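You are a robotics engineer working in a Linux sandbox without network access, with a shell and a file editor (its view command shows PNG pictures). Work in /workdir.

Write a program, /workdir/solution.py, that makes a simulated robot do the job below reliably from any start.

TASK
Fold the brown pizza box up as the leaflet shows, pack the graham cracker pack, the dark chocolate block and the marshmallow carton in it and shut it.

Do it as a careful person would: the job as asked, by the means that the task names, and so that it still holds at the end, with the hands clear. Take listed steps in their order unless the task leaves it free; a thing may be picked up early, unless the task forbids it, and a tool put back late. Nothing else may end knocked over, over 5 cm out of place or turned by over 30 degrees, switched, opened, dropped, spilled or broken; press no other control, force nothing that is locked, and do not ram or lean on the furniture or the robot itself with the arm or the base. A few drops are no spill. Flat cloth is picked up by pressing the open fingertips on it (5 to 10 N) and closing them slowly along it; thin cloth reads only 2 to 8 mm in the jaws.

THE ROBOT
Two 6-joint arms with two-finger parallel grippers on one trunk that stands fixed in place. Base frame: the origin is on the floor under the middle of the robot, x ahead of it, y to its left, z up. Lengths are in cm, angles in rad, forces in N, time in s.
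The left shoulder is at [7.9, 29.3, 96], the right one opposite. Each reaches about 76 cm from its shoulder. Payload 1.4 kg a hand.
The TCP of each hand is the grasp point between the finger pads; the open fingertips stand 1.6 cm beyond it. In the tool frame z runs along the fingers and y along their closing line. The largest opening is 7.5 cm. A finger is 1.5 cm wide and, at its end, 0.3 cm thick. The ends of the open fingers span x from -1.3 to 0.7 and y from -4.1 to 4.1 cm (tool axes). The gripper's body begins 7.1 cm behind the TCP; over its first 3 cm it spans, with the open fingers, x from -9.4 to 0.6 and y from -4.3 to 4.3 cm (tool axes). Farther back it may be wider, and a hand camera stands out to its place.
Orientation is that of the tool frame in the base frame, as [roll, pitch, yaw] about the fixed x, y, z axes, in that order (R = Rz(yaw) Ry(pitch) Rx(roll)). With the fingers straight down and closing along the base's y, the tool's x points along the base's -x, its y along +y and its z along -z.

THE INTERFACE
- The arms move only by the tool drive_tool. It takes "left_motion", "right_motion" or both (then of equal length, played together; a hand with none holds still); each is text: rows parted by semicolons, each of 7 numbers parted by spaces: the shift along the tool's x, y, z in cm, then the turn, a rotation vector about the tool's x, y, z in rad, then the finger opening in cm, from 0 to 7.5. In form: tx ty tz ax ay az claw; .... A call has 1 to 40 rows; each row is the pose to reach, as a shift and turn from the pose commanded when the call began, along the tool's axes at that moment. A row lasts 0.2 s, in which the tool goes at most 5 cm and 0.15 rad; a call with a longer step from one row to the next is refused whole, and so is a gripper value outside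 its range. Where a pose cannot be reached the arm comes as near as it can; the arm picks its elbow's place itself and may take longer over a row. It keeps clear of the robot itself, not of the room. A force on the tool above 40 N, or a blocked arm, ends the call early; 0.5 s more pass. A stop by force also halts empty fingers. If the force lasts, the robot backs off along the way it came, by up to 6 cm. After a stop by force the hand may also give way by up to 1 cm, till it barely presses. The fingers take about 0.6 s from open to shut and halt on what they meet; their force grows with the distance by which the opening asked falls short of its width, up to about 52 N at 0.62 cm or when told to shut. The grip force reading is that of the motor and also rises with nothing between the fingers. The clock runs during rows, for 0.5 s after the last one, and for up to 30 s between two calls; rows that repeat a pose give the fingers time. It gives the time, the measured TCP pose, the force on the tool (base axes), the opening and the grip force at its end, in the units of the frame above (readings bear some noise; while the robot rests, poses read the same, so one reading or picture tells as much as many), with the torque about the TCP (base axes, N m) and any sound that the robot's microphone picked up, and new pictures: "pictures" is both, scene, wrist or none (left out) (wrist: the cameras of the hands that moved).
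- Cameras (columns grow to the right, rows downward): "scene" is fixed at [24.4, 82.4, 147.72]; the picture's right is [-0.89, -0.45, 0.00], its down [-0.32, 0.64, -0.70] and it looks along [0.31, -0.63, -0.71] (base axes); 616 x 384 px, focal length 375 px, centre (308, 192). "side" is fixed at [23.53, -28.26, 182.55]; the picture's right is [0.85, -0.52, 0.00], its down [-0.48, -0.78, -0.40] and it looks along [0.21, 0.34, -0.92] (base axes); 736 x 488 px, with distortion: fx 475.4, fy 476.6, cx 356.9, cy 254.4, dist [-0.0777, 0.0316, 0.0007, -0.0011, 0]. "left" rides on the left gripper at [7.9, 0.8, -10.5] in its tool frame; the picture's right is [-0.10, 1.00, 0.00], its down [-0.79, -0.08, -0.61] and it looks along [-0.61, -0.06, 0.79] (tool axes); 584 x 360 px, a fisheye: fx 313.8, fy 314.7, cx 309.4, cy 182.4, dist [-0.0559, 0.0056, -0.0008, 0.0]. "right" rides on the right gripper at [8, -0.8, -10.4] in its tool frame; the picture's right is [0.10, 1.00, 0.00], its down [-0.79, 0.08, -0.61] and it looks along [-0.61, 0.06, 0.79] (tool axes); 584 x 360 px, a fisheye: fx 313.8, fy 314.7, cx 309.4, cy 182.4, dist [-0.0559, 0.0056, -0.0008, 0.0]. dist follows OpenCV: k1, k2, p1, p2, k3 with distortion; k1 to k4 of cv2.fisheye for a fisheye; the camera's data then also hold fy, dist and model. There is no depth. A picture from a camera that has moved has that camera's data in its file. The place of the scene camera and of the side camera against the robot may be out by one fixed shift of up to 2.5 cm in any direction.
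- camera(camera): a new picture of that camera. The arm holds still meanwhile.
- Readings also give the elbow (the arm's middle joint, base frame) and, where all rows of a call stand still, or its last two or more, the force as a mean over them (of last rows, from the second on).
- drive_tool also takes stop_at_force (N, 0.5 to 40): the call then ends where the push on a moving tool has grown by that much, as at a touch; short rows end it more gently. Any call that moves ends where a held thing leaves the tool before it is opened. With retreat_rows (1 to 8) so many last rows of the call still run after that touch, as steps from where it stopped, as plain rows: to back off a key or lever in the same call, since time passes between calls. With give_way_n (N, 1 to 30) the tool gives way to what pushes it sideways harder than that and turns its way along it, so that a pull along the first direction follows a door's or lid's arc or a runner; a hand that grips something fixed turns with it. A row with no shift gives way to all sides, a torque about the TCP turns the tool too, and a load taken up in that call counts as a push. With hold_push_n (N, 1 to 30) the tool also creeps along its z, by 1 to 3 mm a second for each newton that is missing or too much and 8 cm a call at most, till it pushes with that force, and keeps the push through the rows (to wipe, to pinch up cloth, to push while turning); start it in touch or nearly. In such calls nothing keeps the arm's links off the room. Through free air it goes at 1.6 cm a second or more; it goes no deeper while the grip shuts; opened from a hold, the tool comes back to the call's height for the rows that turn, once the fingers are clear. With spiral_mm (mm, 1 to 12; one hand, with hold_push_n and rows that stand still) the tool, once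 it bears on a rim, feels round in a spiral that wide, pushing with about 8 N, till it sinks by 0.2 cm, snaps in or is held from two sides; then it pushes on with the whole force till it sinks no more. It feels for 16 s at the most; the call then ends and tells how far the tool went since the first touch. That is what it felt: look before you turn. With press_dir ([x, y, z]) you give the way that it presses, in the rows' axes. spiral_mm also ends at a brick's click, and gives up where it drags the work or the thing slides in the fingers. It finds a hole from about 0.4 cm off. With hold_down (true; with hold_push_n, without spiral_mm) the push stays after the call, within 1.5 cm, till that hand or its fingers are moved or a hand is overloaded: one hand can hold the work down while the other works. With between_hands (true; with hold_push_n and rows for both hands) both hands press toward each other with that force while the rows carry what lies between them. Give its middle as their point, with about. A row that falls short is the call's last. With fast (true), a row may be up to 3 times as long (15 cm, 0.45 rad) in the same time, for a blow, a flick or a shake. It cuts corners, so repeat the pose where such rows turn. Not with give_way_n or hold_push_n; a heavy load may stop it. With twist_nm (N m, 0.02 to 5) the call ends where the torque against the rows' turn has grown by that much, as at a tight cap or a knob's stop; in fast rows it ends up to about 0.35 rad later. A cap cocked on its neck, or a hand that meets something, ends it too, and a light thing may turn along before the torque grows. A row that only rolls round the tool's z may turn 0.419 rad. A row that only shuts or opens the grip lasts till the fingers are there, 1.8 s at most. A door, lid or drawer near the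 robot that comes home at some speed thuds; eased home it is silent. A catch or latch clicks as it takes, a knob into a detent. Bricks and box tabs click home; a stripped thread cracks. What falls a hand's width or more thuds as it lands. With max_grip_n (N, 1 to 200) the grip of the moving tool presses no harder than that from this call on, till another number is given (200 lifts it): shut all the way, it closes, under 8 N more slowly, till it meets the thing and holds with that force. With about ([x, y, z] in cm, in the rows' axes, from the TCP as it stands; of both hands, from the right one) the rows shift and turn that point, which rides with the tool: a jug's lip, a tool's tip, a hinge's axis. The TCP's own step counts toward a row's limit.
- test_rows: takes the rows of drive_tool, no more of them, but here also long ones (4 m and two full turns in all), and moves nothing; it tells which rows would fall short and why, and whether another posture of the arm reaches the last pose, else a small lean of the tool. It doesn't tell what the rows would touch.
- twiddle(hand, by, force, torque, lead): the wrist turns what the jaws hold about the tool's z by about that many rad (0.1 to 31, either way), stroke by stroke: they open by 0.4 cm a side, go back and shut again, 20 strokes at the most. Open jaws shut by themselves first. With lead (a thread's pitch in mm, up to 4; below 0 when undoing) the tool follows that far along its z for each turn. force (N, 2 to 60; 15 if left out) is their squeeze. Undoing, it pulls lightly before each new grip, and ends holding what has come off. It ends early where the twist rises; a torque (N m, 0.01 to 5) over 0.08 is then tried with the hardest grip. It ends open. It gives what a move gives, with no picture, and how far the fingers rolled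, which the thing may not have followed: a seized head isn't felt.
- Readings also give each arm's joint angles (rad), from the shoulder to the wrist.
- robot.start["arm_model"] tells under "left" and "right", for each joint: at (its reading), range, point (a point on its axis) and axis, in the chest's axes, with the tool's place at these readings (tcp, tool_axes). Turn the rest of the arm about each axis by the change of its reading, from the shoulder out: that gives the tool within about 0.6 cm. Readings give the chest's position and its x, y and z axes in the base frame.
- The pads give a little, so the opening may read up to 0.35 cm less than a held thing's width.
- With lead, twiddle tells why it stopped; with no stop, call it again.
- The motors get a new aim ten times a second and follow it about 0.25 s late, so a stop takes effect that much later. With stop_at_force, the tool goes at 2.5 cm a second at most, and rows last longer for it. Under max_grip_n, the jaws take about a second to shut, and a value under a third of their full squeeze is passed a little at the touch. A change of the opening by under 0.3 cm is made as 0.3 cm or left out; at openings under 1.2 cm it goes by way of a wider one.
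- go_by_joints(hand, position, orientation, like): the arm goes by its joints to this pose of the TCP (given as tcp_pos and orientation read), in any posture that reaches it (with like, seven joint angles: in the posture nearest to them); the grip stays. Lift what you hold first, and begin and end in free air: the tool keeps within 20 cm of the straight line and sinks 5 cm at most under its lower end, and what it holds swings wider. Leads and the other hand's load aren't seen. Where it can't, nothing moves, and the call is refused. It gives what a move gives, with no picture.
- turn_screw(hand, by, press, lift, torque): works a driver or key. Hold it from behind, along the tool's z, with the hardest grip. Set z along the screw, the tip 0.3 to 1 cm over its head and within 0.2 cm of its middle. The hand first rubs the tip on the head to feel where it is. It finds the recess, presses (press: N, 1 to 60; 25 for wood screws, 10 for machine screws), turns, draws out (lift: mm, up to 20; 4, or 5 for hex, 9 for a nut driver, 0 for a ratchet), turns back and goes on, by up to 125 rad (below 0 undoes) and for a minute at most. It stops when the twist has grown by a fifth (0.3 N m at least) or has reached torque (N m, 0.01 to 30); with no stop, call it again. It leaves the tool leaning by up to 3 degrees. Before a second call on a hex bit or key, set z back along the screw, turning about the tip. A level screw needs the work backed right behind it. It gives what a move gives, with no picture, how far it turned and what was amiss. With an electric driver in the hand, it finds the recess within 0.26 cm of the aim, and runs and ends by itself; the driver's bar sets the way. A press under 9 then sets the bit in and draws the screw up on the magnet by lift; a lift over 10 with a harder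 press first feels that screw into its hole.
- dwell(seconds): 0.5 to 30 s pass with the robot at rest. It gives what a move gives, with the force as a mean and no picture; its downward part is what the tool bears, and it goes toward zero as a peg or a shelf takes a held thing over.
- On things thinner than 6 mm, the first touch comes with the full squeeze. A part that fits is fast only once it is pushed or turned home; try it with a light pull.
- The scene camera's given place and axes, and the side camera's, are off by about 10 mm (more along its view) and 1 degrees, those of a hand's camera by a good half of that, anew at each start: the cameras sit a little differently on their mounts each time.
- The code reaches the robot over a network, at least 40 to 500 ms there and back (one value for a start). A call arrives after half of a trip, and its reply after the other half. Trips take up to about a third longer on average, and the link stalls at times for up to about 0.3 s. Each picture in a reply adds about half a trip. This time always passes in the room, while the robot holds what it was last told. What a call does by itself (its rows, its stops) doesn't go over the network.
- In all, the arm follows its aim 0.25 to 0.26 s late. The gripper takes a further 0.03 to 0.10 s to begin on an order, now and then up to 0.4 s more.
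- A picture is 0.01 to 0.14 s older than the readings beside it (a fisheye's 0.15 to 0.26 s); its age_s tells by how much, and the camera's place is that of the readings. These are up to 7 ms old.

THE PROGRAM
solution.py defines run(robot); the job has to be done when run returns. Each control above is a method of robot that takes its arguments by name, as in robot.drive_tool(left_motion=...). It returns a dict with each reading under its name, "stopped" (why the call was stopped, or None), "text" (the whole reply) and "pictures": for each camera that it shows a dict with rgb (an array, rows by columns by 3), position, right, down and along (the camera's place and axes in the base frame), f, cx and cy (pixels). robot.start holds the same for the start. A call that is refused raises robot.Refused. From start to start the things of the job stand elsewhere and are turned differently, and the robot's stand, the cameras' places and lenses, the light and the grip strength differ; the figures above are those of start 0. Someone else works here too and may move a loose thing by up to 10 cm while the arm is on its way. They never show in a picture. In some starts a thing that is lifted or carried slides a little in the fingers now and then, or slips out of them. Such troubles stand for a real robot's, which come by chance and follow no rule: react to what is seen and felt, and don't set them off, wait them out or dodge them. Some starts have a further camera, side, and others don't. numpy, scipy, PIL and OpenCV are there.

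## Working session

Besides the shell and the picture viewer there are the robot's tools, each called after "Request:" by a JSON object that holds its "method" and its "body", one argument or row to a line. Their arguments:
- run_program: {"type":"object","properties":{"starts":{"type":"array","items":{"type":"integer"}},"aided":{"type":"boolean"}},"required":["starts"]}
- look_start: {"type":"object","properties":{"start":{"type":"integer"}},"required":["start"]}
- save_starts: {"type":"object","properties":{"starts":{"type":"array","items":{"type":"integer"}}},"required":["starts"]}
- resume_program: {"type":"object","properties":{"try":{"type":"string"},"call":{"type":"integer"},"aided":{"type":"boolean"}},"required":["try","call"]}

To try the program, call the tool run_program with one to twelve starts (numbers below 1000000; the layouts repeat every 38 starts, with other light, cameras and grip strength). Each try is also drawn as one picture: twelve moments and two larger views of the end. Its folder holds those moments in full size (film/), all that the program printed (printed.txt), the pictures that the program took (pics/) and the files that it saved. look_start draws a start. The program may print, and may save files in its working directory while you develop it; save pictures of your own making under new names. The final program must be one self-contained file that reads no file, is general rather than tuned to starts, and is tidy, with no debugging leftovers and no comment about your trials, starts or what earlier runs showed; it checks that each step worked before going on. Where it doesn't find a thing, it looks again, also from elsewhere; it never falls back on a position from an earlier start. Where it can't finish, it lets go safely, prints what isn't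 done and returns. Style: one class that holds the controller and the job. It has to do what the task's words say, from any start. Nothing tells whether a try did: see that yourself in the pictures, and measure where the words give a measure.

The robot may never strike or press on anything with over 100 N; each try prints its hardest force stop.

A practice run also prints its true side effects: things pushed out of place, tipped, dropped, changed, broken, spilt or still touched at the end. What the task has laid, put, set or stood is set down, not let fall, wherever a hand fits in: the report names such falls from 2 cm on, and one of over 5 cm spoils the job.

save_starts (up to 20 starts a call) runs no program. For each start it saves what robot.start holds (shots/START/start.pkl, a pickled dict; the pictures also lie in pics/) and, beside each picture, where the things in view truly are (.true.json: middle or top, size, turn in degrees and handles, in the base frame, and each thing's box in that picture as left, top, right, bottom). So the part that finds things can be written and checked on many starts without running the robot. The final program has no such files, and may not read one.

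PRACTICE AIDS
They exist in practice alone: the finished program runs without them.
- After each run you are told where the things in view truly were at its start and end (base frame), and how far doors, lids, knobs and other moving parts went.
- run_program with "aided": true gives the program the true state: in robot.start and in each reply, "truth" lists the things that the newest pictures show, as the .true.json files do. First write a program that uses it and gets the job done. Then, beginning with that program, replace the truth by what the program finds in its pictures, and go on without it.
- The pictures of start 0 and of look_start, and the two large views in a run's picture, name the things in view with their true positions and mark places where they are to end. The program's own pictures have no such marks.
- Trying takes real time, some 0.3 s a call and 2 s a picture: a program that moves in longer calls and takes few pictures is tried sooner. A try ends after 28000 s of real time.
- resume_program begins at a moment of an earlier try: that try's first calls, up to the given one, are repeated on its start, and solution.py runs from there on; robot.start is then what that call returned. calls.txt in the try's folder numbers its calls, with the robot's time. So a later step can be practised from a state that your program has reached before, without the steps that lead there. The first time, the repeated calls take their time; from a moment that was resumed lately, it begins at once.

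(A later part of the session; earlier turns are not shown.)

```bash
cd /workdir && cat src/d_see.py
```

```text
    # ------------------------------------------------------------ seeing

    def value(self, name):
        return self.state[SLOTS[name]]

    def assume(self, name, value=None, doubt=0.):
        """Sets an unknown, or keeps its value, and forgets how well it was known."""
        slots = SLOTS[name]
        if value is not None:
            self.state[slots] = value
        self.spread[slots], self.spread[:, slots] = 0, 0
        self.spread[slots, slots] = np.square(doubt)

    def estimates(self):
        return self.state.copy(), self.spread.copy()

    def plates(self, thing):
        """R and t of each plate of a thing, in the room."""
        x, y, yaw = self.value(thing)
        if thing == 'box':
            R, t = map(np.array, zip(*panel_frames(self.folds).values()))
        elif thing == 'leaflet':
            R, t = turn(0, LEAFLET_SLOPE)[None], -LEAFLET_HALF[1] * Y[None]
        else:
            R, t = np.eye(3)[None], (PLATES[thing][1] + CARD * (thing in self.packed)) * Z[None]
        return turn(2, yaw) @ R, t @ turn(2, yaw).T + (x, y, self.table)

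    def picture(self, camera):
        self.cameras[camera] = self.develop(camera, self.call('camera', camera=camera)['pictures'][camera])
        return self.cameras[camera]

    def overview(self):
        """New pictures of the fixed cameras, with the arms out of their way."""
        self.park(*HANDS)
        return [self.picture(camera) for camera in self.fixed]

    def develop(self, camera, picture):
        picture = {**picture, **colour_maps(picture['rgb']), 'name': camera, 'pose': pose_of(picture)}
        if camera in HANDS:
            (offset, mount), (position, axes) = self.mounts[camera], picture['pose']
            picture['joints'] = self.bent(camera, inverse(camera, position - axes @ mount.T @ offset, axes @ mount.T))
        border = np.linspace(self.top, np.roll(self.top, -1, 0), 20, axis=1).reshape(-1, 2)
        border = self.project(picture, np.c_[border, np.full(len(border), self.table)]).astype(np.int32)
        picture['box'] *= cv2.fillPoly(np.uint8(picture['table']), [border], 1)
        return picture

    def camera_pose(self, picture):
        name, errors, shake = picture['name'], self.value(picture['name']), self.value('shake')
        if name in HANDS:
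            (p, R, *_), (Rm, tm), (offset, mount) = chain(name, picture['joints'] + errors[:6]), self.mounting(name), self.mounts[name]
            position, axes = Rm @ (p + R @ (offset + errors[12:15])) + tm, Rm @ R @ rotation(errors[15:]) @ mount
        else:
            position, axes = picture['pose'][0] + errors[:3], picture['pose'][1] @ rotation(errors[3:])
        return position + shake[:3], axes @ rotation(shake[3:])

    def project(self, picture, points):
        position, axes = self.camera_pose(picture)
        return pixels(picture, (points - position) @ axes)

    def over_table(self, picture, points):
        """Which points a camera sees against the table's top."""
        eye = self.camera_pose(picture)[0]
        return outside(self.top, eye + (points - eye) * (self.table - eye[2]) / np.minimum(points[:, 2:] - eye[2], -.1)) < -1

    def silhouette(self, picture, thing):
        """Points of a thing's outline in a picture: their plates' numbers, places on these, in the room, and the way out."""
        (outlines, half), (plate, local, out), (R, t) = PLATES[thing], RIMS[thing], self.plates(thing)
        eye, out, normal = self.camera_pose(picture)[0], apply(R[plate], out), R[plate, :, 2]
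        rays = apply(R[plate], local) + t[plate] - eye
        side = np.sign((rays * normal).sum(1) * (rays * out).sum(1))[:, None]
        local, rays = local - side * half * Z, rays - side * half * normal
        away = unit(np.cross(np.cross(normal, out), rays))
        away *= np.sign((away * (out - side * normal)).sum(1))[:, None]
        free = sample(np.ones(picture['table'].shape, bool), self.project(picture, eye + rays))
        for outline, Rp, tp in zip(outlines, R, t):
            start, way = (eye - tp) @ Rp, (rays + .55 * away) @ Rp
            for face in (-half, half):
                free &= outside(outline, start + (face - start[2]) / (way[:, 2:] + 1e-9) * way) > .05
        return plate[free], local[free], eye + rays[free], away[free]

    def shadow(self, picture, thing):
        """The pixels that a thing covers, and its rims' points in the picture and in the room."""
        (R, t), (plate, local, _) = self.plates(thing), RIMS[thing]
        points = apply(R[plate], local) + t[plate]
        uv, mask = self.project(picture, points), np.zeros(picture['table'].shape, np.uint8)
        for outline in np.split(np.rint(8 * uv).astype(np.int32), np.flatnonzero(np.diff(plate)) + 1):
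            cv2.fillPoly(mask, [outline], 1, shift=3)
        return mask, uv, points

    def slopes(self, function, slots):
        """The derivatives of a function of the estimates."""
        first, columns = function(), []
        for slot in slots:
            self.state[slot] += 1e-4
            columns.append((function() - first) / 1e-4)
            self.state[slot] -= 1e-4
        return np.stack(columns, -1)

    def correct(self, before, slots, slopes, misses, noise, scale):
        """A robust Kalman step from the earlier estimates, with misses measured at the present ones."""
        (state, spread), known = before, np.isfinite(misses)
        slopes, left = slopes[known], misses[known]
        misses = left + slopes @ (self.state - state)[slots]
        for loosening in (9, 3, 1, 1):
            weighted = slopes.T / (noise ** 2 * (1 + (left / scale / loosening) ** 2))
            gain = spread[:, slots] @ np.linalg.inv(np.eye(len(slots)) + weighted @ slopes @ spread[np.ix_(slots, slots)])
            step = gain @ weighted @ misses
            left = misses - slopes @ step[slots]
        spread = spread - gain @ weighted @ slopes @ spread[slots]
        self.state, self.spread = state + step, (spread + spread.T) / 2

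    def fit(self, picture, thing, shake=1):
        """Brings the estimates in line with a thing's outline; gives the number of points that agree, below zero if it is not there."""
        self.assume('shake', 0, np.multiply(UNKNOWNS['shake'], shake if thing == 'box' else 2))
        before = self.estimates()
        slots = np.concatenate([SLOTS[name] for name in ('shake', thing, *((picture['name'], 'table', *PANELS) if thing == 'box' else ()))])
        slots, widest = slots[self.spread[slots, slots] > 0], None
        while widest is None or widest > 3:
            plate, local, points, away = self.silhouette(picture, thing)
            if len(plate) < 6:
                self.state, self.spread = before
                return 0
            uv = self.project(picture, points)
            along = unit(self.project(picture, points + .01 * np.cross(away, unit(points - self.camera_pose(picture)[0]))) - uv)
            normals = along[:, ::-1] * [1, -1]
            normals *= np.sign((normals * (self.project(picture, points + .01 * away) - uv)).sum(1))[:, None]

            def outward():
                R, t = self.plates(thing)
                return (self.project(picture, apply(R[plate], local) + t[plate]) * normals).sum(1)

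            slopes = self.slopes(outward, slots)
            widths = np.clip(3 * np.sqrt((slopes @ before[1][np.ix_(slots, slots)] * slopes).sum(1)), 3, 60)
            widest = max(widths.max(), 6) if widest is None else max(widest / 2, 3)
            misses = find_edges(picture, thing, uv, normals, np.minimum(widths + 2, widest))
            self.correct(before, slots, slopes, misses, max(1, widest / 6) * np.sqrt(1 + len(plate) / 60), max(1, widest / 5))
        mask, margin = self.shadow(picture, thing)[0], (4 + .25 * picture['f'] / length(points - self.camera_pose(picture)[0]))[:, None] * normals
        missing = sample((picture[thing] < 0) & (cv2.erode(mask, np.ones((5, 5))) > 0), uv - margin)
        spilling = sample((picture[thing] > 0) & (mask == 0) & (picture['smooth'][..., 1] > 45), uv + margin) & self.over_table(picture, points)
        agree, deny = (np.abs(misses) < 2).sum(), (missing | spilling & (thing != 'leaflet')).sum()
        if agree < 6 or deny > .4 * agree:
            self.state, self.spread = before
            return -deny if deny > 8 else 0
        self.assume('shake', 0)
        return agree

    def fit_fingers(self, hand, pictures):
        """The open fingertips, which stay dark while the ground behind them changes, tell how a hand's camera is mounted."""
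        image, half = np.quantile([picture['smooth'].max(-1) for picture in pictures], .7, axis=0), 3.9
        slots, (offset, mount) = SLOTS[hand][12:], self.mounts[hand]

        def corners():
            errors = self.value(hand)
            return pixels(pictures[0], (np.array([(.7, -half, 1.6), (.7, half, 1.6)]) - offset - errors[12:15]) @ rotation(errors[15:]) @ mount)

        misses = np.array([find_fingertip(image, uv) - uv for uv in corners()]).ravel()
        slopes = self.slopes(corners, slots).reshape(4, -1)
        expected = np.sqrt(4 + (slopes @ self.spread[np.ix_(slots, slots)] * slopes).sum(1))
        if (np.abs(misses) < 3 * expected).all():
            self.correct((self.state, self.spread), slots, slopes, misses, 1.5, expected)

    def search(self, thing, pictures, poses, step):
        """Puts a thing at the one of many poses at which its colour best fills its outline, on bare table; gives the score."""
        origin, yaw, scores = np.r_[self.value(thing)[:2], 0], self.value(thing)[2], np.zeros(len(poses))
        (plate, local, out), (R, t) = RIMS[thing], self.plates(thing)
        for picture in pictures:
            if thing == 'box' and max(self.folds.values()) > 5:
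                points, away = self.silhouette(picture, thing)[2:]
            else:
                free = np.all([outside(outline, local + out) > .3 for outline in PLATES[thing][0]], 0)
                points, away = (apply(R[plate], local) + t[plate])[free], apply(R[plate], out)[free]
            every, evidence = max(1, len(points) // 30), cv2.blur(picture[thing], (3, 3))
            for offset, weight in ((-.8 * step, 1), (1.4 * step, -1)):
                marks = (points + offset * away - origin)[::every] @ turn(2, yaw)
                for part in np.array_split(np.arange(len(poses)), len(poses) // 5000 + 1):
                    moved = marks @ np.swapaxes(turn(2, poses[part, 2]), 1, 2) + (poses[part] * [1, 1, 0])[:, None]
                    scores[part] += weight * sample(evidence, self.project(picture, moved)).sum(1) / max(len(marks), 30) / 2
        self.assume(thing, poses[scores.argmax()], (step, step, .1))
        return scores.max()

    def coverage(self, pictures):
        """The area of card in the pictures that the box covers, less the table that it would hide, and the edges that its rims meet."""
        total = 0
        for picture in pictures:
            mask, uv, points = self.shadow(picture, 'box')
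            total += cv2.mean(picture['box'], mask)[0] * cv2.countNonZero(mask) * (1.2 * (picture['pose'][0][2] - self.table) / picture['f']) ** 2
            total += (sample(picture['edges'], uv) - .4) @ np.clip(2 * (points[:, 2] - self.table - 1.5), 0, 2)
        return total

    def align(self, pictures, names):
        """Climbs to the place, and the angles of these creases, at which the box covers its card best; gives the coverage."""
        units, best = np.eye(len(self.state)), self.coverage(pictures)
        bends = [8 * units[SLOTS[name][0]] for name in names]
        bends += [8 * (units[SLOTS[name][0]] - units[SLOTS[PANELS[name][0]][0]]) for name in names if PANELS[name][0] in set(names) - set(LIFT_HOLDS)]
        for steps, margin in (((2,), 2), ((.75, 1.5, 2.25, 3), 4), ((1,), 1), ((.75, 1.5), 3), ((.4,), .4)):
            last = -np.inf
            while best > last:
                last = best
                for way in bends + list(units[SLOTS['box']] * np.c_[[1, 1, .05]]) * (len(steps) == 1):
                    first = self.state
                    for step in np.outer(steps, (1, -1)).ravel():
                        kept, self.state = self.state, first + step * way
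                        covered = self.coverage(pictures)
                        best, self.state = (covered, self.state) if covered > best + margin else (best, kept)
        return best

    def find(self, thing, pictures, near=None):
        """Searches for a thing round its last place, or on the whole table, and fits it; tells if it is there."""
        before, step = self.estimates(), 1 if thing in SNACKS or near else 2
        if near:
            poses = self.value(thing) + np.transpose(grid(*[np.arange(-near, near + .1)] * 2, np.radians(np.arange(-42, 43, 6))))
        else:
            yaws = np.arange(0, 180, 10) if thing in SNACKS else np.arange(-180, 180, 6)
            spots = np.transpose(grid(np.arange(14, 95, step), np.arange(-60, 60, step)))
            seen = [sample(cv2.dilate(picture[thing], np.ones((5, 5))), self.project(picture, np.c_[spots, np.full(len(spots), self.table + 1)])) > 0 for picture in pictures]
            spots = spots[np.any(seen, 0)]
            poses = np.c_[np.repeat(spots, len(yaws), 0), np.tile(np.radians(yaws), len(spots))]
        if len(poses) and self.search(thing, pictures, poses, step) > .5 and self.confirm(thing, pictures):
            return True
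        self.state, self.spread = before
        return False

    def confirm(self, thing, pictures):
        """Fits a thing in each picture; tells if enough of its outline agrees."""
        counts = np.array([self.fit(picture, thing) for picture in pictures])
        return counts.clip(0).sum() > max(12, -2 * counts.clip(None, 0).sum())

    def find_table(self, pictures):
        """The outline of the table's top: round the largest stretch of its colour."""
        xs, ys = np.arange(17., 110), np.arange(-70., 70)
        cells = np.transpose(grid(xs, ys, self.table))
        bare = np.any([sample(picture['table'], self.project(picture, cells)) for picture in pictures], 0)
        bare = cv2.morphologyEx(bare.reshape(len(xs), -1).astype(np.uint8), cv2.MORPH_OPEN, np.ones((3, 3)))
        _, labels, stats, _ = cv2.connectedComponentsWithStats(bare)
        if stats[1:, 4].max(initial=0) < 500:
            raise RuntimeError('the table is not to be seen')
        bare = np.isin(labels, np.flatnonzero(stats[1:, 4] > stats[1:, 4].max() / 6) + 1)
        bare[:int(np.quantile(bare.argmax(0)[bare.any(0)], .25))] = False
        corners = cells[bare.ravel(), :2]
        self.top = corners[ConvexHull(corners).vertices]

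    def viewpoints(self, hand, target, distances=(26, 42), count=500):
        """Free postures in which a hand's camera sees a point of the room just over the fingers."""
        lean, toward, camera, distance = self.chance.uniform((0, 0, 0, distances[0]), (50, 360, 360, distances[1]), (count, 4)).T
        R, (offset, mount) = leaning(lean, toward, camera), self.mounts[hand]
        p = target - apply(R, offset + distance[:, None] * (mount[:, 2] - .25 * mount[:, 1]))
        q = inverse(hand, p, R) - self.value(hand)[:6]
        q = q[(slack(q) > .2) & (p[:, 2] > self.table + 11) & ((p[:, 0] < 48) | ('leaflet' in self.found))]
        return q[self.room(self.balls(hand, q, 7.5)) > 3.5]

    def view_from(self, hand, ranked):
        """Takes a picture from the first of these postures that the arm gets to; gives a list with it, or an empty one."""
        self.park(OTHER[hand])
        for q in ranked[:4]:
            with suppress(RuntimeError):
                self.travel(hand, q, self.gap[hand])
                return [self.picture(hand)]
        return []

    def lookouts(self, hand, names):
        """Postures from which a hand's camera tells most about the box's place and these creases, the best first."""
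        (R, t), moved = self.plates('box'), []
        for slot, step in [*zip(SLOTS['box'], (.3, .3, .02)), *((SLOTS[name], 5) for name in names)]:
            self.state[slot] += step
            moved.append(self.plates('box'))
            self.state[slot] -= step
        middles = [R[k] @ np.r_[PANELS[name][3].mean(0), 0] + t[k] for k, name in enumerate(PANELS) if name in ('base', 'back wall', *names)]

        def worth(q):
            picture = {**self.cameras[hand], 'joints': q}
            plate, local, points, away = self.silhouette(picture, 'box')
            u, v = (self.project(picture, points) - (picture['cx'], picture['cy'])).T
            scale = (self.over_table(picture, points) & (v < .8 * np.abs(u) - 50)) / length(points - self.camera_pose(picture)[0])
            return sum(np.log(1e-4 + np.square(((apply(Rm[plate], local) + tm[plate] - points) * away).sum(1) * scale).sum()) for Rm, tm in moved)

        return sorted(self.viewpoints(hand, np.mean(middles, 0))[:50], key=lambda q: .3 * length(q - self.joints(hand)) - worth(q))

    def seek(self, thing, pictures):
        """Finds a thing in these pictures, or else by looking over the table with the hands' cameras."""
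        self.found.discard(thing)
        spots = [(x, y, self.table) for y in (-20, 10, 40, -45) for x in (55, 35)]
        while not (self.value(thing).any() and self.find(thing, pictures, 12) or self.find(thing, pictures)):
            if not spots:
                raise RuntimeError(f'the {thing} is not to be found')
            spot = spots.pop(0)
            hand = HANDS[spot[1] < 0]
            pictures = self.view_from(hand, self.viewpoints(hand, spot, (36, 48)))
        self.found |= {thing} - {'box'}

    def tour(self, hand):
        """Pictures of the flat blank from unlike postures of an arm."""
        pictures, seen, (origin, Rb) = [], [self.joints(hand)], self.box_frame()
        self.gap[hand] = 7.5
        for along in (4, 14, -6, 20, 0, -12, 12, 4):
            postures = self.viewpoints(hand, origin + along * Rb[:, 1], (26, 36) if pictures else (38, 44))
            novelty = length((postures[:, None] - seen) * [2, 2, 2, 2, 2, .7]).min(1) * bool(pictures)
            pictures += self.view_from(hand, postures[np.argsort(.3 * length(postures - seen[-1]) - novelty)])
            seen.append(self.joints(hand))
        return pictures

    def calibrate(self, hand, pictures):
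        """Learns how an arm and its camera differ from their readings, first roughly; tells if the pictures agree."""
        before = self.estimates()
        for shake in (8, 3, 1):
            rough, (self.state, self.spread) = self.value(hand), (before[0].copy(), before[1].copy())
            self.assume(hand, rough, ARM_ERRORS)
            self.fit_fingers(hand, pictures)
            agreeing = [self.fit(picture, 'box', shake) > 20 for picture in pictures]
        return np.mean(agreeing) > .7

    def survey(self):
        """Finds the table and all that lies on it, and calibrates the arms and cameras on the blank."""
        self.choose_parking()
        self.find_table(self.cameras.values())
        pictures = self.overview()
        self.seek('box', pictures)
        with suppress(RuntimeError):
            self.seek('leaflet', pictures)
        for hand in HANDS:
            if not self.calibrate(hand, self.tour(hand)):
                self.assume(hand, 0, ARM_ERRORS)
                self.seek('box', self.overview())
                if not self.calibrate(hand, self.tour(hand)):
                    raise RuntimeError(f'the {hand} camera does not agree with the others')
        pictures = self.overview()
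        self.find_table(pictures)
        for thing in ['box', *self.found, *SNACKS]:
            self.seek(thing, pictures)

    def measure(self, pictures, guesses):
        """Fits the box, with some creases near the one of the guesses that the pictures bear out best; tells if it is there."""
        place, results = self.box, []
        for guess in guesses:
            self.assume('box', place, (.5, .5, .03))
            for name in PANELS.keys() - self.locked.keys():
                self.assume(name, guess.get(name), 4 if name in guess else 2 * (self.folds[name] != 0))
            results.append((self.align(pictures, guess) - 4 * len(results), self.estimates()))
        self.state, self.spread = max(results, key=lambda result: result[0])[1]
        return self.confirm('box', pictures)

    def observe(self, guesses=({},)):
        """Finds the box again, from all sides, and measures the creases that have been worked on; checks on the snacks too."""
        guesses = [{name: guess[name] for name in guess if name not in self.locked} for guess in guesses]
        for name, angle in guesses[0].items():
            self.assume(name, angle)
        before, pictures = self.estimates(), self.overview()
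        overview = list(pictures)
        for attempt in range(3):
            if not self.measure(pictures, guesses) and attempt:
                self.seek('box', pictures)
            place = self.box
            for hand in HANDS:
                pictures += self.view_from(hand, self.lookouts(hand, guesses[0]))
            self.state, self.spread = before[0].copy(), before[1].copy()
            self.assume('box', place)
            if self.measure(pictures, guesses):
                break
            pictures = self.overview()
            guesses = [{**{name: angle for name, angle in self.folds.items() if angle > 5 and name not in self.locked}, **guess} for guess in guesses]
        else:
            raise RuntimeError('the box does not look as it should')
        for name in [name for name in SNACKS if name in self.found - self.packed]:
            self.assume(name, doubt=(.5, .5, .05))
            if sum(self.fit(picture, name) for picture in overview) < 0:
                self.seek(name, overview)
```

```bash
cd /workdir && cat src/e_fold.py src/f_ears.py
```

```text
    # ------------------------------------------------------------ folding

    def holds(self, hand, spots, states):
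        """Ways to press a flat panel down at one of these spots."""
        spot, lean, toward, camera = grid(range(len(spots)), (12, 25, 35, 45, 52), range(0, 360, 20), range(0, 360, 30))
        spots = np.array(spots, float)[spot.astype(int)]
        tips = np.c_[spots[:, :2], np.full(len(spots), CARD)]
        R = leaning(lean, toward, camera)
        path = np.stack([tips + 8 * Z, tips + 4 * Z, tips], 1)
        return tips, R, self.postures(hand, path, R, 0, spots[:, 2] + (lean / 45) ** 2 + self.off_table(tips), states, force=np.outer([0, 0, -27], Z))

    def hold_down(self, hand, tip, R, force=27):
        """Presses the shut fingertips on a flat panel and leaves them there."""
        tip = tip + lowest(R) * Z
        self.park(OTHER[hand])
        self.hover(hand, tip + 8 * Z, R, 0)
        self.touch(hand, tip, R, 0)
        tip[:2] = self.tip(hand)[0][:2]
        self.move(hand, [tip] * 2, R, 0, np.outer([.2, 1], -force * Z), speed=1.5)
        self.busy.add(hand)

    def plan_start(self, name):
        """Chooses the hand and posture for squeezing a flat flap off the table; gives the cost and the choice."""
        out = PANELS[name][1]
        span, most, places = SQUEEZES[name]
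        place, skew, pitch, finger = grid(places, range(-20, 21, 10), range(-15, 36, 5), (1, -1))
        R = np.stack([straddling(out, skew, roll, pitch, finger) for roll in (2.5, 2.5, 2 - most)], 1)
        pivot = hinge_of(name, place) + (width_of(name) - span) * out + CARD / 2 * Z
        path = np.stack([pivot + 7 * Z, pivot, pivot], 1)
        cost = poor_catch(R[:, 0], out) + (pitch / 20) ** 2 + (skew / 12) ** 2 + ((place - places[0]) / 8) ** 2
        cost += self.off_table(pivot + span * out)
        options = []
        for hand in HANDS:
            numbers, costs, _ = self.postures(hand, path, R, span + .8, cost, force=np.outer([0, -28, -28], Z), at=pad(span, -finger)[:, None], best=2)
            options += [(cost, hand, pivot[i], skew[i], pitch[i], finger[i]) for i, cost in zip(numbers[:1], costs)]
        return self.cheapest(options)

    def start_flap(self, name, hand, pivot, skew, pitch, finger):
        """One finger presses beside the crease, the other squeezes the flap's edge, and the hand rolls it up."""
        out = PANELS[name][1]
        span, most, _ = SQUEEZES[name]
        wide = span + .8
        R = straddling(out, skew, 2.4, pitch, finger)
        inner = pad(wide, -finger)
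        pivot = pivot + lowest(R, wide, -finger) * Z
        self.park(OTHER[hand])
        self.hover(hand, pivot + 7 * Z, R, wide, inner)
        self.touch(hand, pivot, R, wide, inner)
        pivot[:2] = self.tip(hand, inner)[0][:2]
        self.press(hand, pivot, [R] * 2, wide, wide, finger, np.outer([-5, -25], Z), [-1, -5])
        self.press(hand, pivot, [R] * 4, 0, span, finger, -27 * Z, -5, max_grip_n=13)
        gap = self.readings[hand + '_finger_gap'] + .2
        pivot[:2] = self.tip(hand, pad(gap, -finger))[0][:2]
        rolls = np.array([0, 0, 0, 0, .07, .2, .45, .75, 1, .85, .7]) * most
        axes = rotation(np.outer(np.radians(rolls), np.cross(out, Z))) @ R
        forces, lifts = -28 * Z - np.outer(np.minimum(rolls / 4, 5), out), [-4, -3, -2, -1, 0, 1.5, 2.5, 3, 3, 2, .5]
        for part in (slice(9), slice(9, None)):
            self.press(hand, pivot, axes[part], 0, gap, finger, forces[part], lifts[part])
        self.press(hand, pivot, axes[[-1] * 3], wide, wide, finger, np.outer([-25, -20, 0], Z), 0, max_grip_n=200)
        self.move(hand, [pivot + Z, pivot + 7 * Z], axes[-1], wide, at=inner)

    def press(self, hand, pivot, R, order, gap, finger, force, lift, **options):
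        """Presses with one fingertip, at the pivot, while the other, the outer one, lifts."""
        inner, outer = pad(gap, -finger), pad(gap, finger)
        q = self.joints_for(hand, pivot, np.array(R), inner)
        lifting = self.yielding(hand, q, np.outer(lift, Z), outer)
        lead = self.yielding(hand, q, force, inner)
        self.drive(hand, np.clip(q + lead * self.bearable(hand, q, lead + lifting)[:, None] + lifting, LOW, HIGH), order, .8, **options)

    @staticmethod
    def gripping(name, angles, pitch, finger):
        """Fingertip places and axes (second axis) of hands (first axis) that pinch a flap of the flat blank at these angles."""
        out, radius = PANELS[name][1], width_of(name) - 2.2
        swings = rotation(np.outer(np.radians(angles) - np.pi / 2, np.cross(out, Z)))
        return hinge_of(name) + radius * swings[..., 2], swings @ straddling(out, 0, 0, pitch, finger)[..., None, :, :]

    def bendings(self, hand, name, finger):
        """The best way to bend a flap over in the fingers: its cost, the pitch, the finger and the angle reached."""
        pitch, ways = np.arange(-45., 46, 5), []
        for top, penalty in ((141, 0), (130, 2.5), (115, 5)):
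            tips, R = self.gripping(name, [80, 105, top], pitch, finger)
            numbers, costs, _ = self.postures(hand, tips, R, CARD, (pitch / 45) ** 2, touching=PANELS, best=2)
            ways += [(cost + penalty, pitch[i], finger, top) for i, cost in zip(numbers[:1], costs)]
        return self.cheapest(ways)

    def plan_raise(self, name):
        """Chooses the hands and postures for raising a flap that has been started; gives the cost and the choice."""
        out, width, hinge = PANELS[name][1], width_of(name), hinge_of(name)
        tips = hinge + np.array([(width + 1.2, 8), (width + 1.2, 0), (.8 * width, 2.3), (.6, width - 2.2)]) @ [out, Z]
        forces = np.outer([0, -5, -6, -6], out)
        skew, roll, pitch = grid(range(-20, 21, 10), (-5, 3, 12, 20), range(-20, 46, 5))
        options = []
        for hand in HANDS:
            places, axes, holding = self.holds(OTHER[hand], LIFT_HOLDS[name], [{**self.folds, name: 80}])
            for finger in (1, -1):
                bend = self.bendings(hand, name, finger)
                if bend[0] > HOPELESS:
                    continue
                R = straddling(out, skew, roll, pitch, finger)
                cost = bend[0] + poor_catch(R, out) + (pitch / 30) ** 2 + (skew / 20) ** 2 + ((roll - 14) / 12) ** 2
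                path = np.stack([R, R, R, np.broadcast_to(straddling(out, 0, 10, bend[1], finger), R.shape)], 1)
                total, i, j = self.best_pair(self.postures(hand, tips, path, LIFT_GAP, cost, touching=[name], force=forces, at=pad(LIFT_GAP, finger)), holding)
                if i is not None:
                    options.append((total, hand, R[i], bend[1:], places[j], axes[j]))
        return self.cheapest(options)

    def raise_flap(self, name, hand, R, bend, spot, axes):
        """Lifts a started flap by its edge while the other hand holds its parent down, pinches it and bends it over."""
        out, width, hinge = PANELS[name][1], width_of(name), hinge_of(name)
        finger, first = bend[1], self.folds[name]
        (grip,), (gripping,) = self.gripping(name, [80], *bend[:2])
        at = pad(LIFT_GAP, finger)
        angles = np.r_[first, np.arange(first + 9, 66, 12), 74]
        frames = rotation(np.outer(np.radians(angles), np.cross(out, Z))) @ np.array([out, np.cross(Z, out), Z]).T
        turned = R @ rotation(np.outer(np.interp(angles, [30, 74], [0, 1]), rotvec(R.T @ gripping)))
        bites = np.interp(angles, [first, first + 55], [min(1.7, width * np.sin(np.radians(first)) + .2), 1.7])
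        tips = [just_touching(name, {**self.folds, name: angle}, hinge + width * frame[:, 0] + (lowest(A, LIFT_GAP, finger) * (1 - angle / 90) - bite) * Z,
                              A, LIFT_GAP, out, finger) for angle, frame, A, bite in zip(angles, frames, turned, bites)]
        self.hold_down(OTHER[hand], spot, axes)
        self.hover(hand, tips[0] + 1.2 * out + 8 * Z, R, LIFT_GAP, at)
        self.move(hand, tips[0] + 1.2 * out + Z, R, LIFT_GAP, at=at)
        self.move(hand, [tips[0] + 1.2 * out, tips[0], tips[0]], R, LIFT_GAP, [0 * Z, -1 * out, Z - 4 * out], at, .8)
        forces = apply(frames, np.c_[np.interp(angles, [25, 80], [-4.5, -1]), 0 * angles, np.interp(angles, [10, 50], [3, 4.5])])
        force = self.shove(hand, tips[1:], turned[1:], LIFT_GAP, at, forces[1:], frames[1:], [(3 * (angle > 40), 2, 3.5) for angle in angles[1:]])
        self.pinch(hand, [tips[-1] - .4 * Z, grip, grip, grip], gripping, (3.4, 1.8, .4, .4), np.outer([1, .8, .4, 0], force * [1, 1, 0] - Z), finger)
        self.assume(name, 80)
        self.withdraw(OTHER[hand])
        self.busy.add(hand)
        self.park(OTHER[hand])
        self.bend(hand, name, *bend)

    def bend(self, hand, name, pitch, finger, top):
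        """Bends a pinched flap far over, holds it there for the crease to set, and eases it back."""
        angles = np.r_[np.linspace(88, top, 6), np.linspace(top, 86, 6)[1:]]
        tips, R = self.gripping(name, angles, pitch, finger)
        self.move(hand, tips[:6], R[:6], 0, speed=1.2)
        self.call('dwell', seconds=20)
        self.move(hand, tips[6:], R[6:], 0, speed=.8)
        self.leave_wall(hand, tips[-1], R[-1])

    @staticmethod
    def swings(name, angles):
        """For a flap at these angles: the way to its free edge, along its crease and out of its inner face, as columns."""
        out = PANELS[name][1]
        return rotation(np.outer(np.radians(angles), np.cross(out, Z))) @ np.array([out, np.cross(Z, out), Z]).T

    def plan_crease(self, name):
        """Chooses the hands and postures for pressing a raised side over; gives the cost and the choice."""
        out = PANELS[name][1]
        frames = self.swings(name, [85, 85, 125, 165])
        place, tilt, pitch, finger = grid((0, -3, 3), (8, 16, 24), range(-30, 41, 5), (1, -1))
        R = straddling(out, 0, -tilt, pitch, finger)
        hinges = hinge_of(name, place)
        tips = hinges[:, None] + (width_of(name) - 1.3) * frames[..., 0] + np.outer([6, 0, 0, 0], Z)
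        cost = (pitch / 35) ** 2 + ((tilt - 18) / 12) ** 2 + (place / 5) ** 2
        options = []
        for hand in HANDS:
            places, axes, holding = self.holds(OTHER[hand], CREASE_HOLDS, [self.folds, {**self.folds, name: 165}])
            total, i, j = self.best_pair(self.postures(hand, tips, R, HOOK_GAP, cost, touching=[name], force=frames[..., 2] * np.c_[[0, 0, 6, 9]], at=pad(HOOK_GAP, finger)[:, None]), holding)
            if i is not None:
                options.append((total, hand, hinges[i], R[i], finger[i], places[j], axes[j]))
        return self.cheapest(options)

    def crease(self, name, hand, hinge, R, finger, spot, axes):
        """Presses a raised flap nearly flat with the outer fingertip, the inner one hooked over its edge, so that it stays upright."""
        first, at = self.folds[name], pad(HOOK_GAP, finger)
        angles = np.r_[first - 8, np.linspace(98, 165, 6)]
        frames = self.swings(name, angles)
        tips = np.array([just_touching(name, {**self.folds, name: angle}, hinge + (width_of(name) - 1.2) * frame[:, 0], R, HOOK_GAP, -frame[:, 2], finger)
                         for angle, frame in zip(angles, frames)])
        forces = frames[..., 2] * (.5 / (width_of(name) - 1.3) * np.clip(angles - first, 0, .45 * angles))[:, None]
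        self.hold_down(OTHER[hand], spot, axes)
        self.hover(hand, tips[0] + 6 * Z, R, 3.5, at=pad(3.5, finger))
        self.move(hand, tips[:2], R, 3.5, forces[:2], pad(3.5, finger), 1.2)
        self.shove(hand, tips[1:], R, HOOK_GAP, at, forces[1:], frames[1:], [(2, 2, 3)] * 6)
        self.call('dwell', seconds=10)
        self.move(hand, tips[-2:0:-1], R, HOOK_GAP, forces[-2:0:-1] * np.c_[[.7, .6, .4, .2, 0]], at, .7)
        self.move(hand, [tips[1], tips[1] + 6 * Z], R, 3, at=pad(3, finger))
        self.withdraw(OTHER[hand])

    def wall_grips(self, hand, wall, places, states=(None,)):
        """Ways to take a raised side by its faces, at one of these places along it."""
        _, out, crease, _ = PANELS[wall]
        place, pitch, finger = grid(range(len(places)), range(-40, 46, 5), (1, -1))
        R = straddling(out, 0, 2, pitch, finger)
        tips = (crease + .1) * out + np.array(places)[place.astype(int), None] * Y + 3 * Z
        return tips, R, self.postures(hand, np.stack([tips + 7 * Z, tips], 1), R, 3.5, (pitch / 45) ** 2 + .3 * place + self.off_table(tips), states, [wall], -12 * Z)

    def take_wall(self, hand, wall, tip, R, press=10):
        """Pinches a raised side and presses it onto the table."""
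        astride = tip + (.3 + 4 * np.cos(np.radians(self.folds[wall]))) * PANELS[wall][1]
        self.park(OTHER[hand])
        self.hover(hand, astride + 7 * Z, R, 4.5)
        self.move(hand, astride, R, 4.5)
        self.pinch(hand, [tip] * 3, R)
        self.busy.add(hand)
        self.assume(wall, 88, 3)
        self.move(hand, self.tip(hand)[0], R, 0, -press * Z)

    def leave_wall(self, hand, tip, R):
        self.move(hand, tip, R, 0, speed=.8)
        self.move(hand, [tip] * 3, R, [.8, 2, 4.5], speed=.4)
        self.move(hand, tip + 7 * Z, R, 4.5)
        self.busy.discard(hand)

    def ear_path(self, name, R, finger):
        """Places and pushes for the outer fingertip to sweep an ear round, low down, and back onto its wall."""
        side, ahead, crease, _ = PANELS[name]
        out = PANELS[side][1]
        tips, pushes = [], []
        for angle in (min(self.folds[name], 0), 20, 50, 75, 100, 125, 148, 166):
            folds = {**self.folds, side: 88, name: angle}
            Rp, tp = panel_frames(folds)[name]
            tip = Rp @ (10.3 * out + (crease + np.interp(angle, [20, 90, 160], [5.1, 4.3, 4])) * ahead) + tp
            tip[2] = 1.4 + lowest(R, EAR_GAP, finger)
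            push = unit(Rp[:, 2] * [1, 1, 0])
            tips.append(just_touching(name, folds, tip, R, EAR_GAP, -push, finger))
            pushes.append(1.1 * push)
        return np.array(tips), np.array(pushes)

    def plan_ear(self, name):
        """Chooses the hands and postures for folding an ear; gives the cost and the choice."""
        side, ahead, crease, _ = PANELS[name]
        out = PANELS[side][1]
        skew, roll, pitch, finger = grid((-20, -10, 0, 10, 20), (0, 5, 10), range(-20, 41, 5), (1, -1))
        R = straddling(out, skew, roll, pitch, finger)
        middles = np.array([(9.5, 14, 9), (9.5, 14, 1.5), (7, 14, 1.5), (2.3, 10, 1.5), (5.5, 5, 1.5), (2.3, 10, 9)]) @ [out, ahead, Z]
        cost = (pitch / 35) ** 2 + (skew / 12) ** 2 + ((roll - 5) / 10) ** 2 + (np.maximum(overhang(R, -ahead), 0) / .12) ** 2
        options = []
        for hand in HANDS:
            places, axes, holding = self.wall_grips(OTHER[hand], side, -ahead[1] * np.array([5, 3.5]))
            total, i, j = self.best_pair(self.postures(hand, middles, R, EAR_GAP, cost, touching=[name, side]), holding)
            if i is not None:
                options.append((total, hand, R[i], finger[i], places[j], axes[j]))
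        return self.cheapest(options)

    def fold_ear(self, name, hand, R, finger, spot, axes):
        """Sweeps an ear round with one finger, while the other hand holds its side."""
        side = PANELS[name][0]
        out = PANELS[side][1]
        tips, pushes = self.ear_path(name, R, finger)
        at = pad(EAR_GAP, finger)
        entry = tips[0] + 1.3 * out
        self.take_wall(OTHER[hand], side, spot, axes)
        self.hover(hand, entry + 8 * Z, R, EAR_GAP, at)
        self.move(hand, entry, R, EAR_GAP, at=at)
        self.move(hand, tips, R, EAR_GAP, pushes, at, 1)
        self.move(hand, tips[:2:-1], R, EAR_GAP, pushes[:2:-1] * np.c_[[.7, .5, .2, 0, 0]], at, .7)
        self.move(hand, tips[3] + 8 * Z, R, EAR_GAP, at=at)
        self.leave_wall(OTHER[hand], spot, axes)
```

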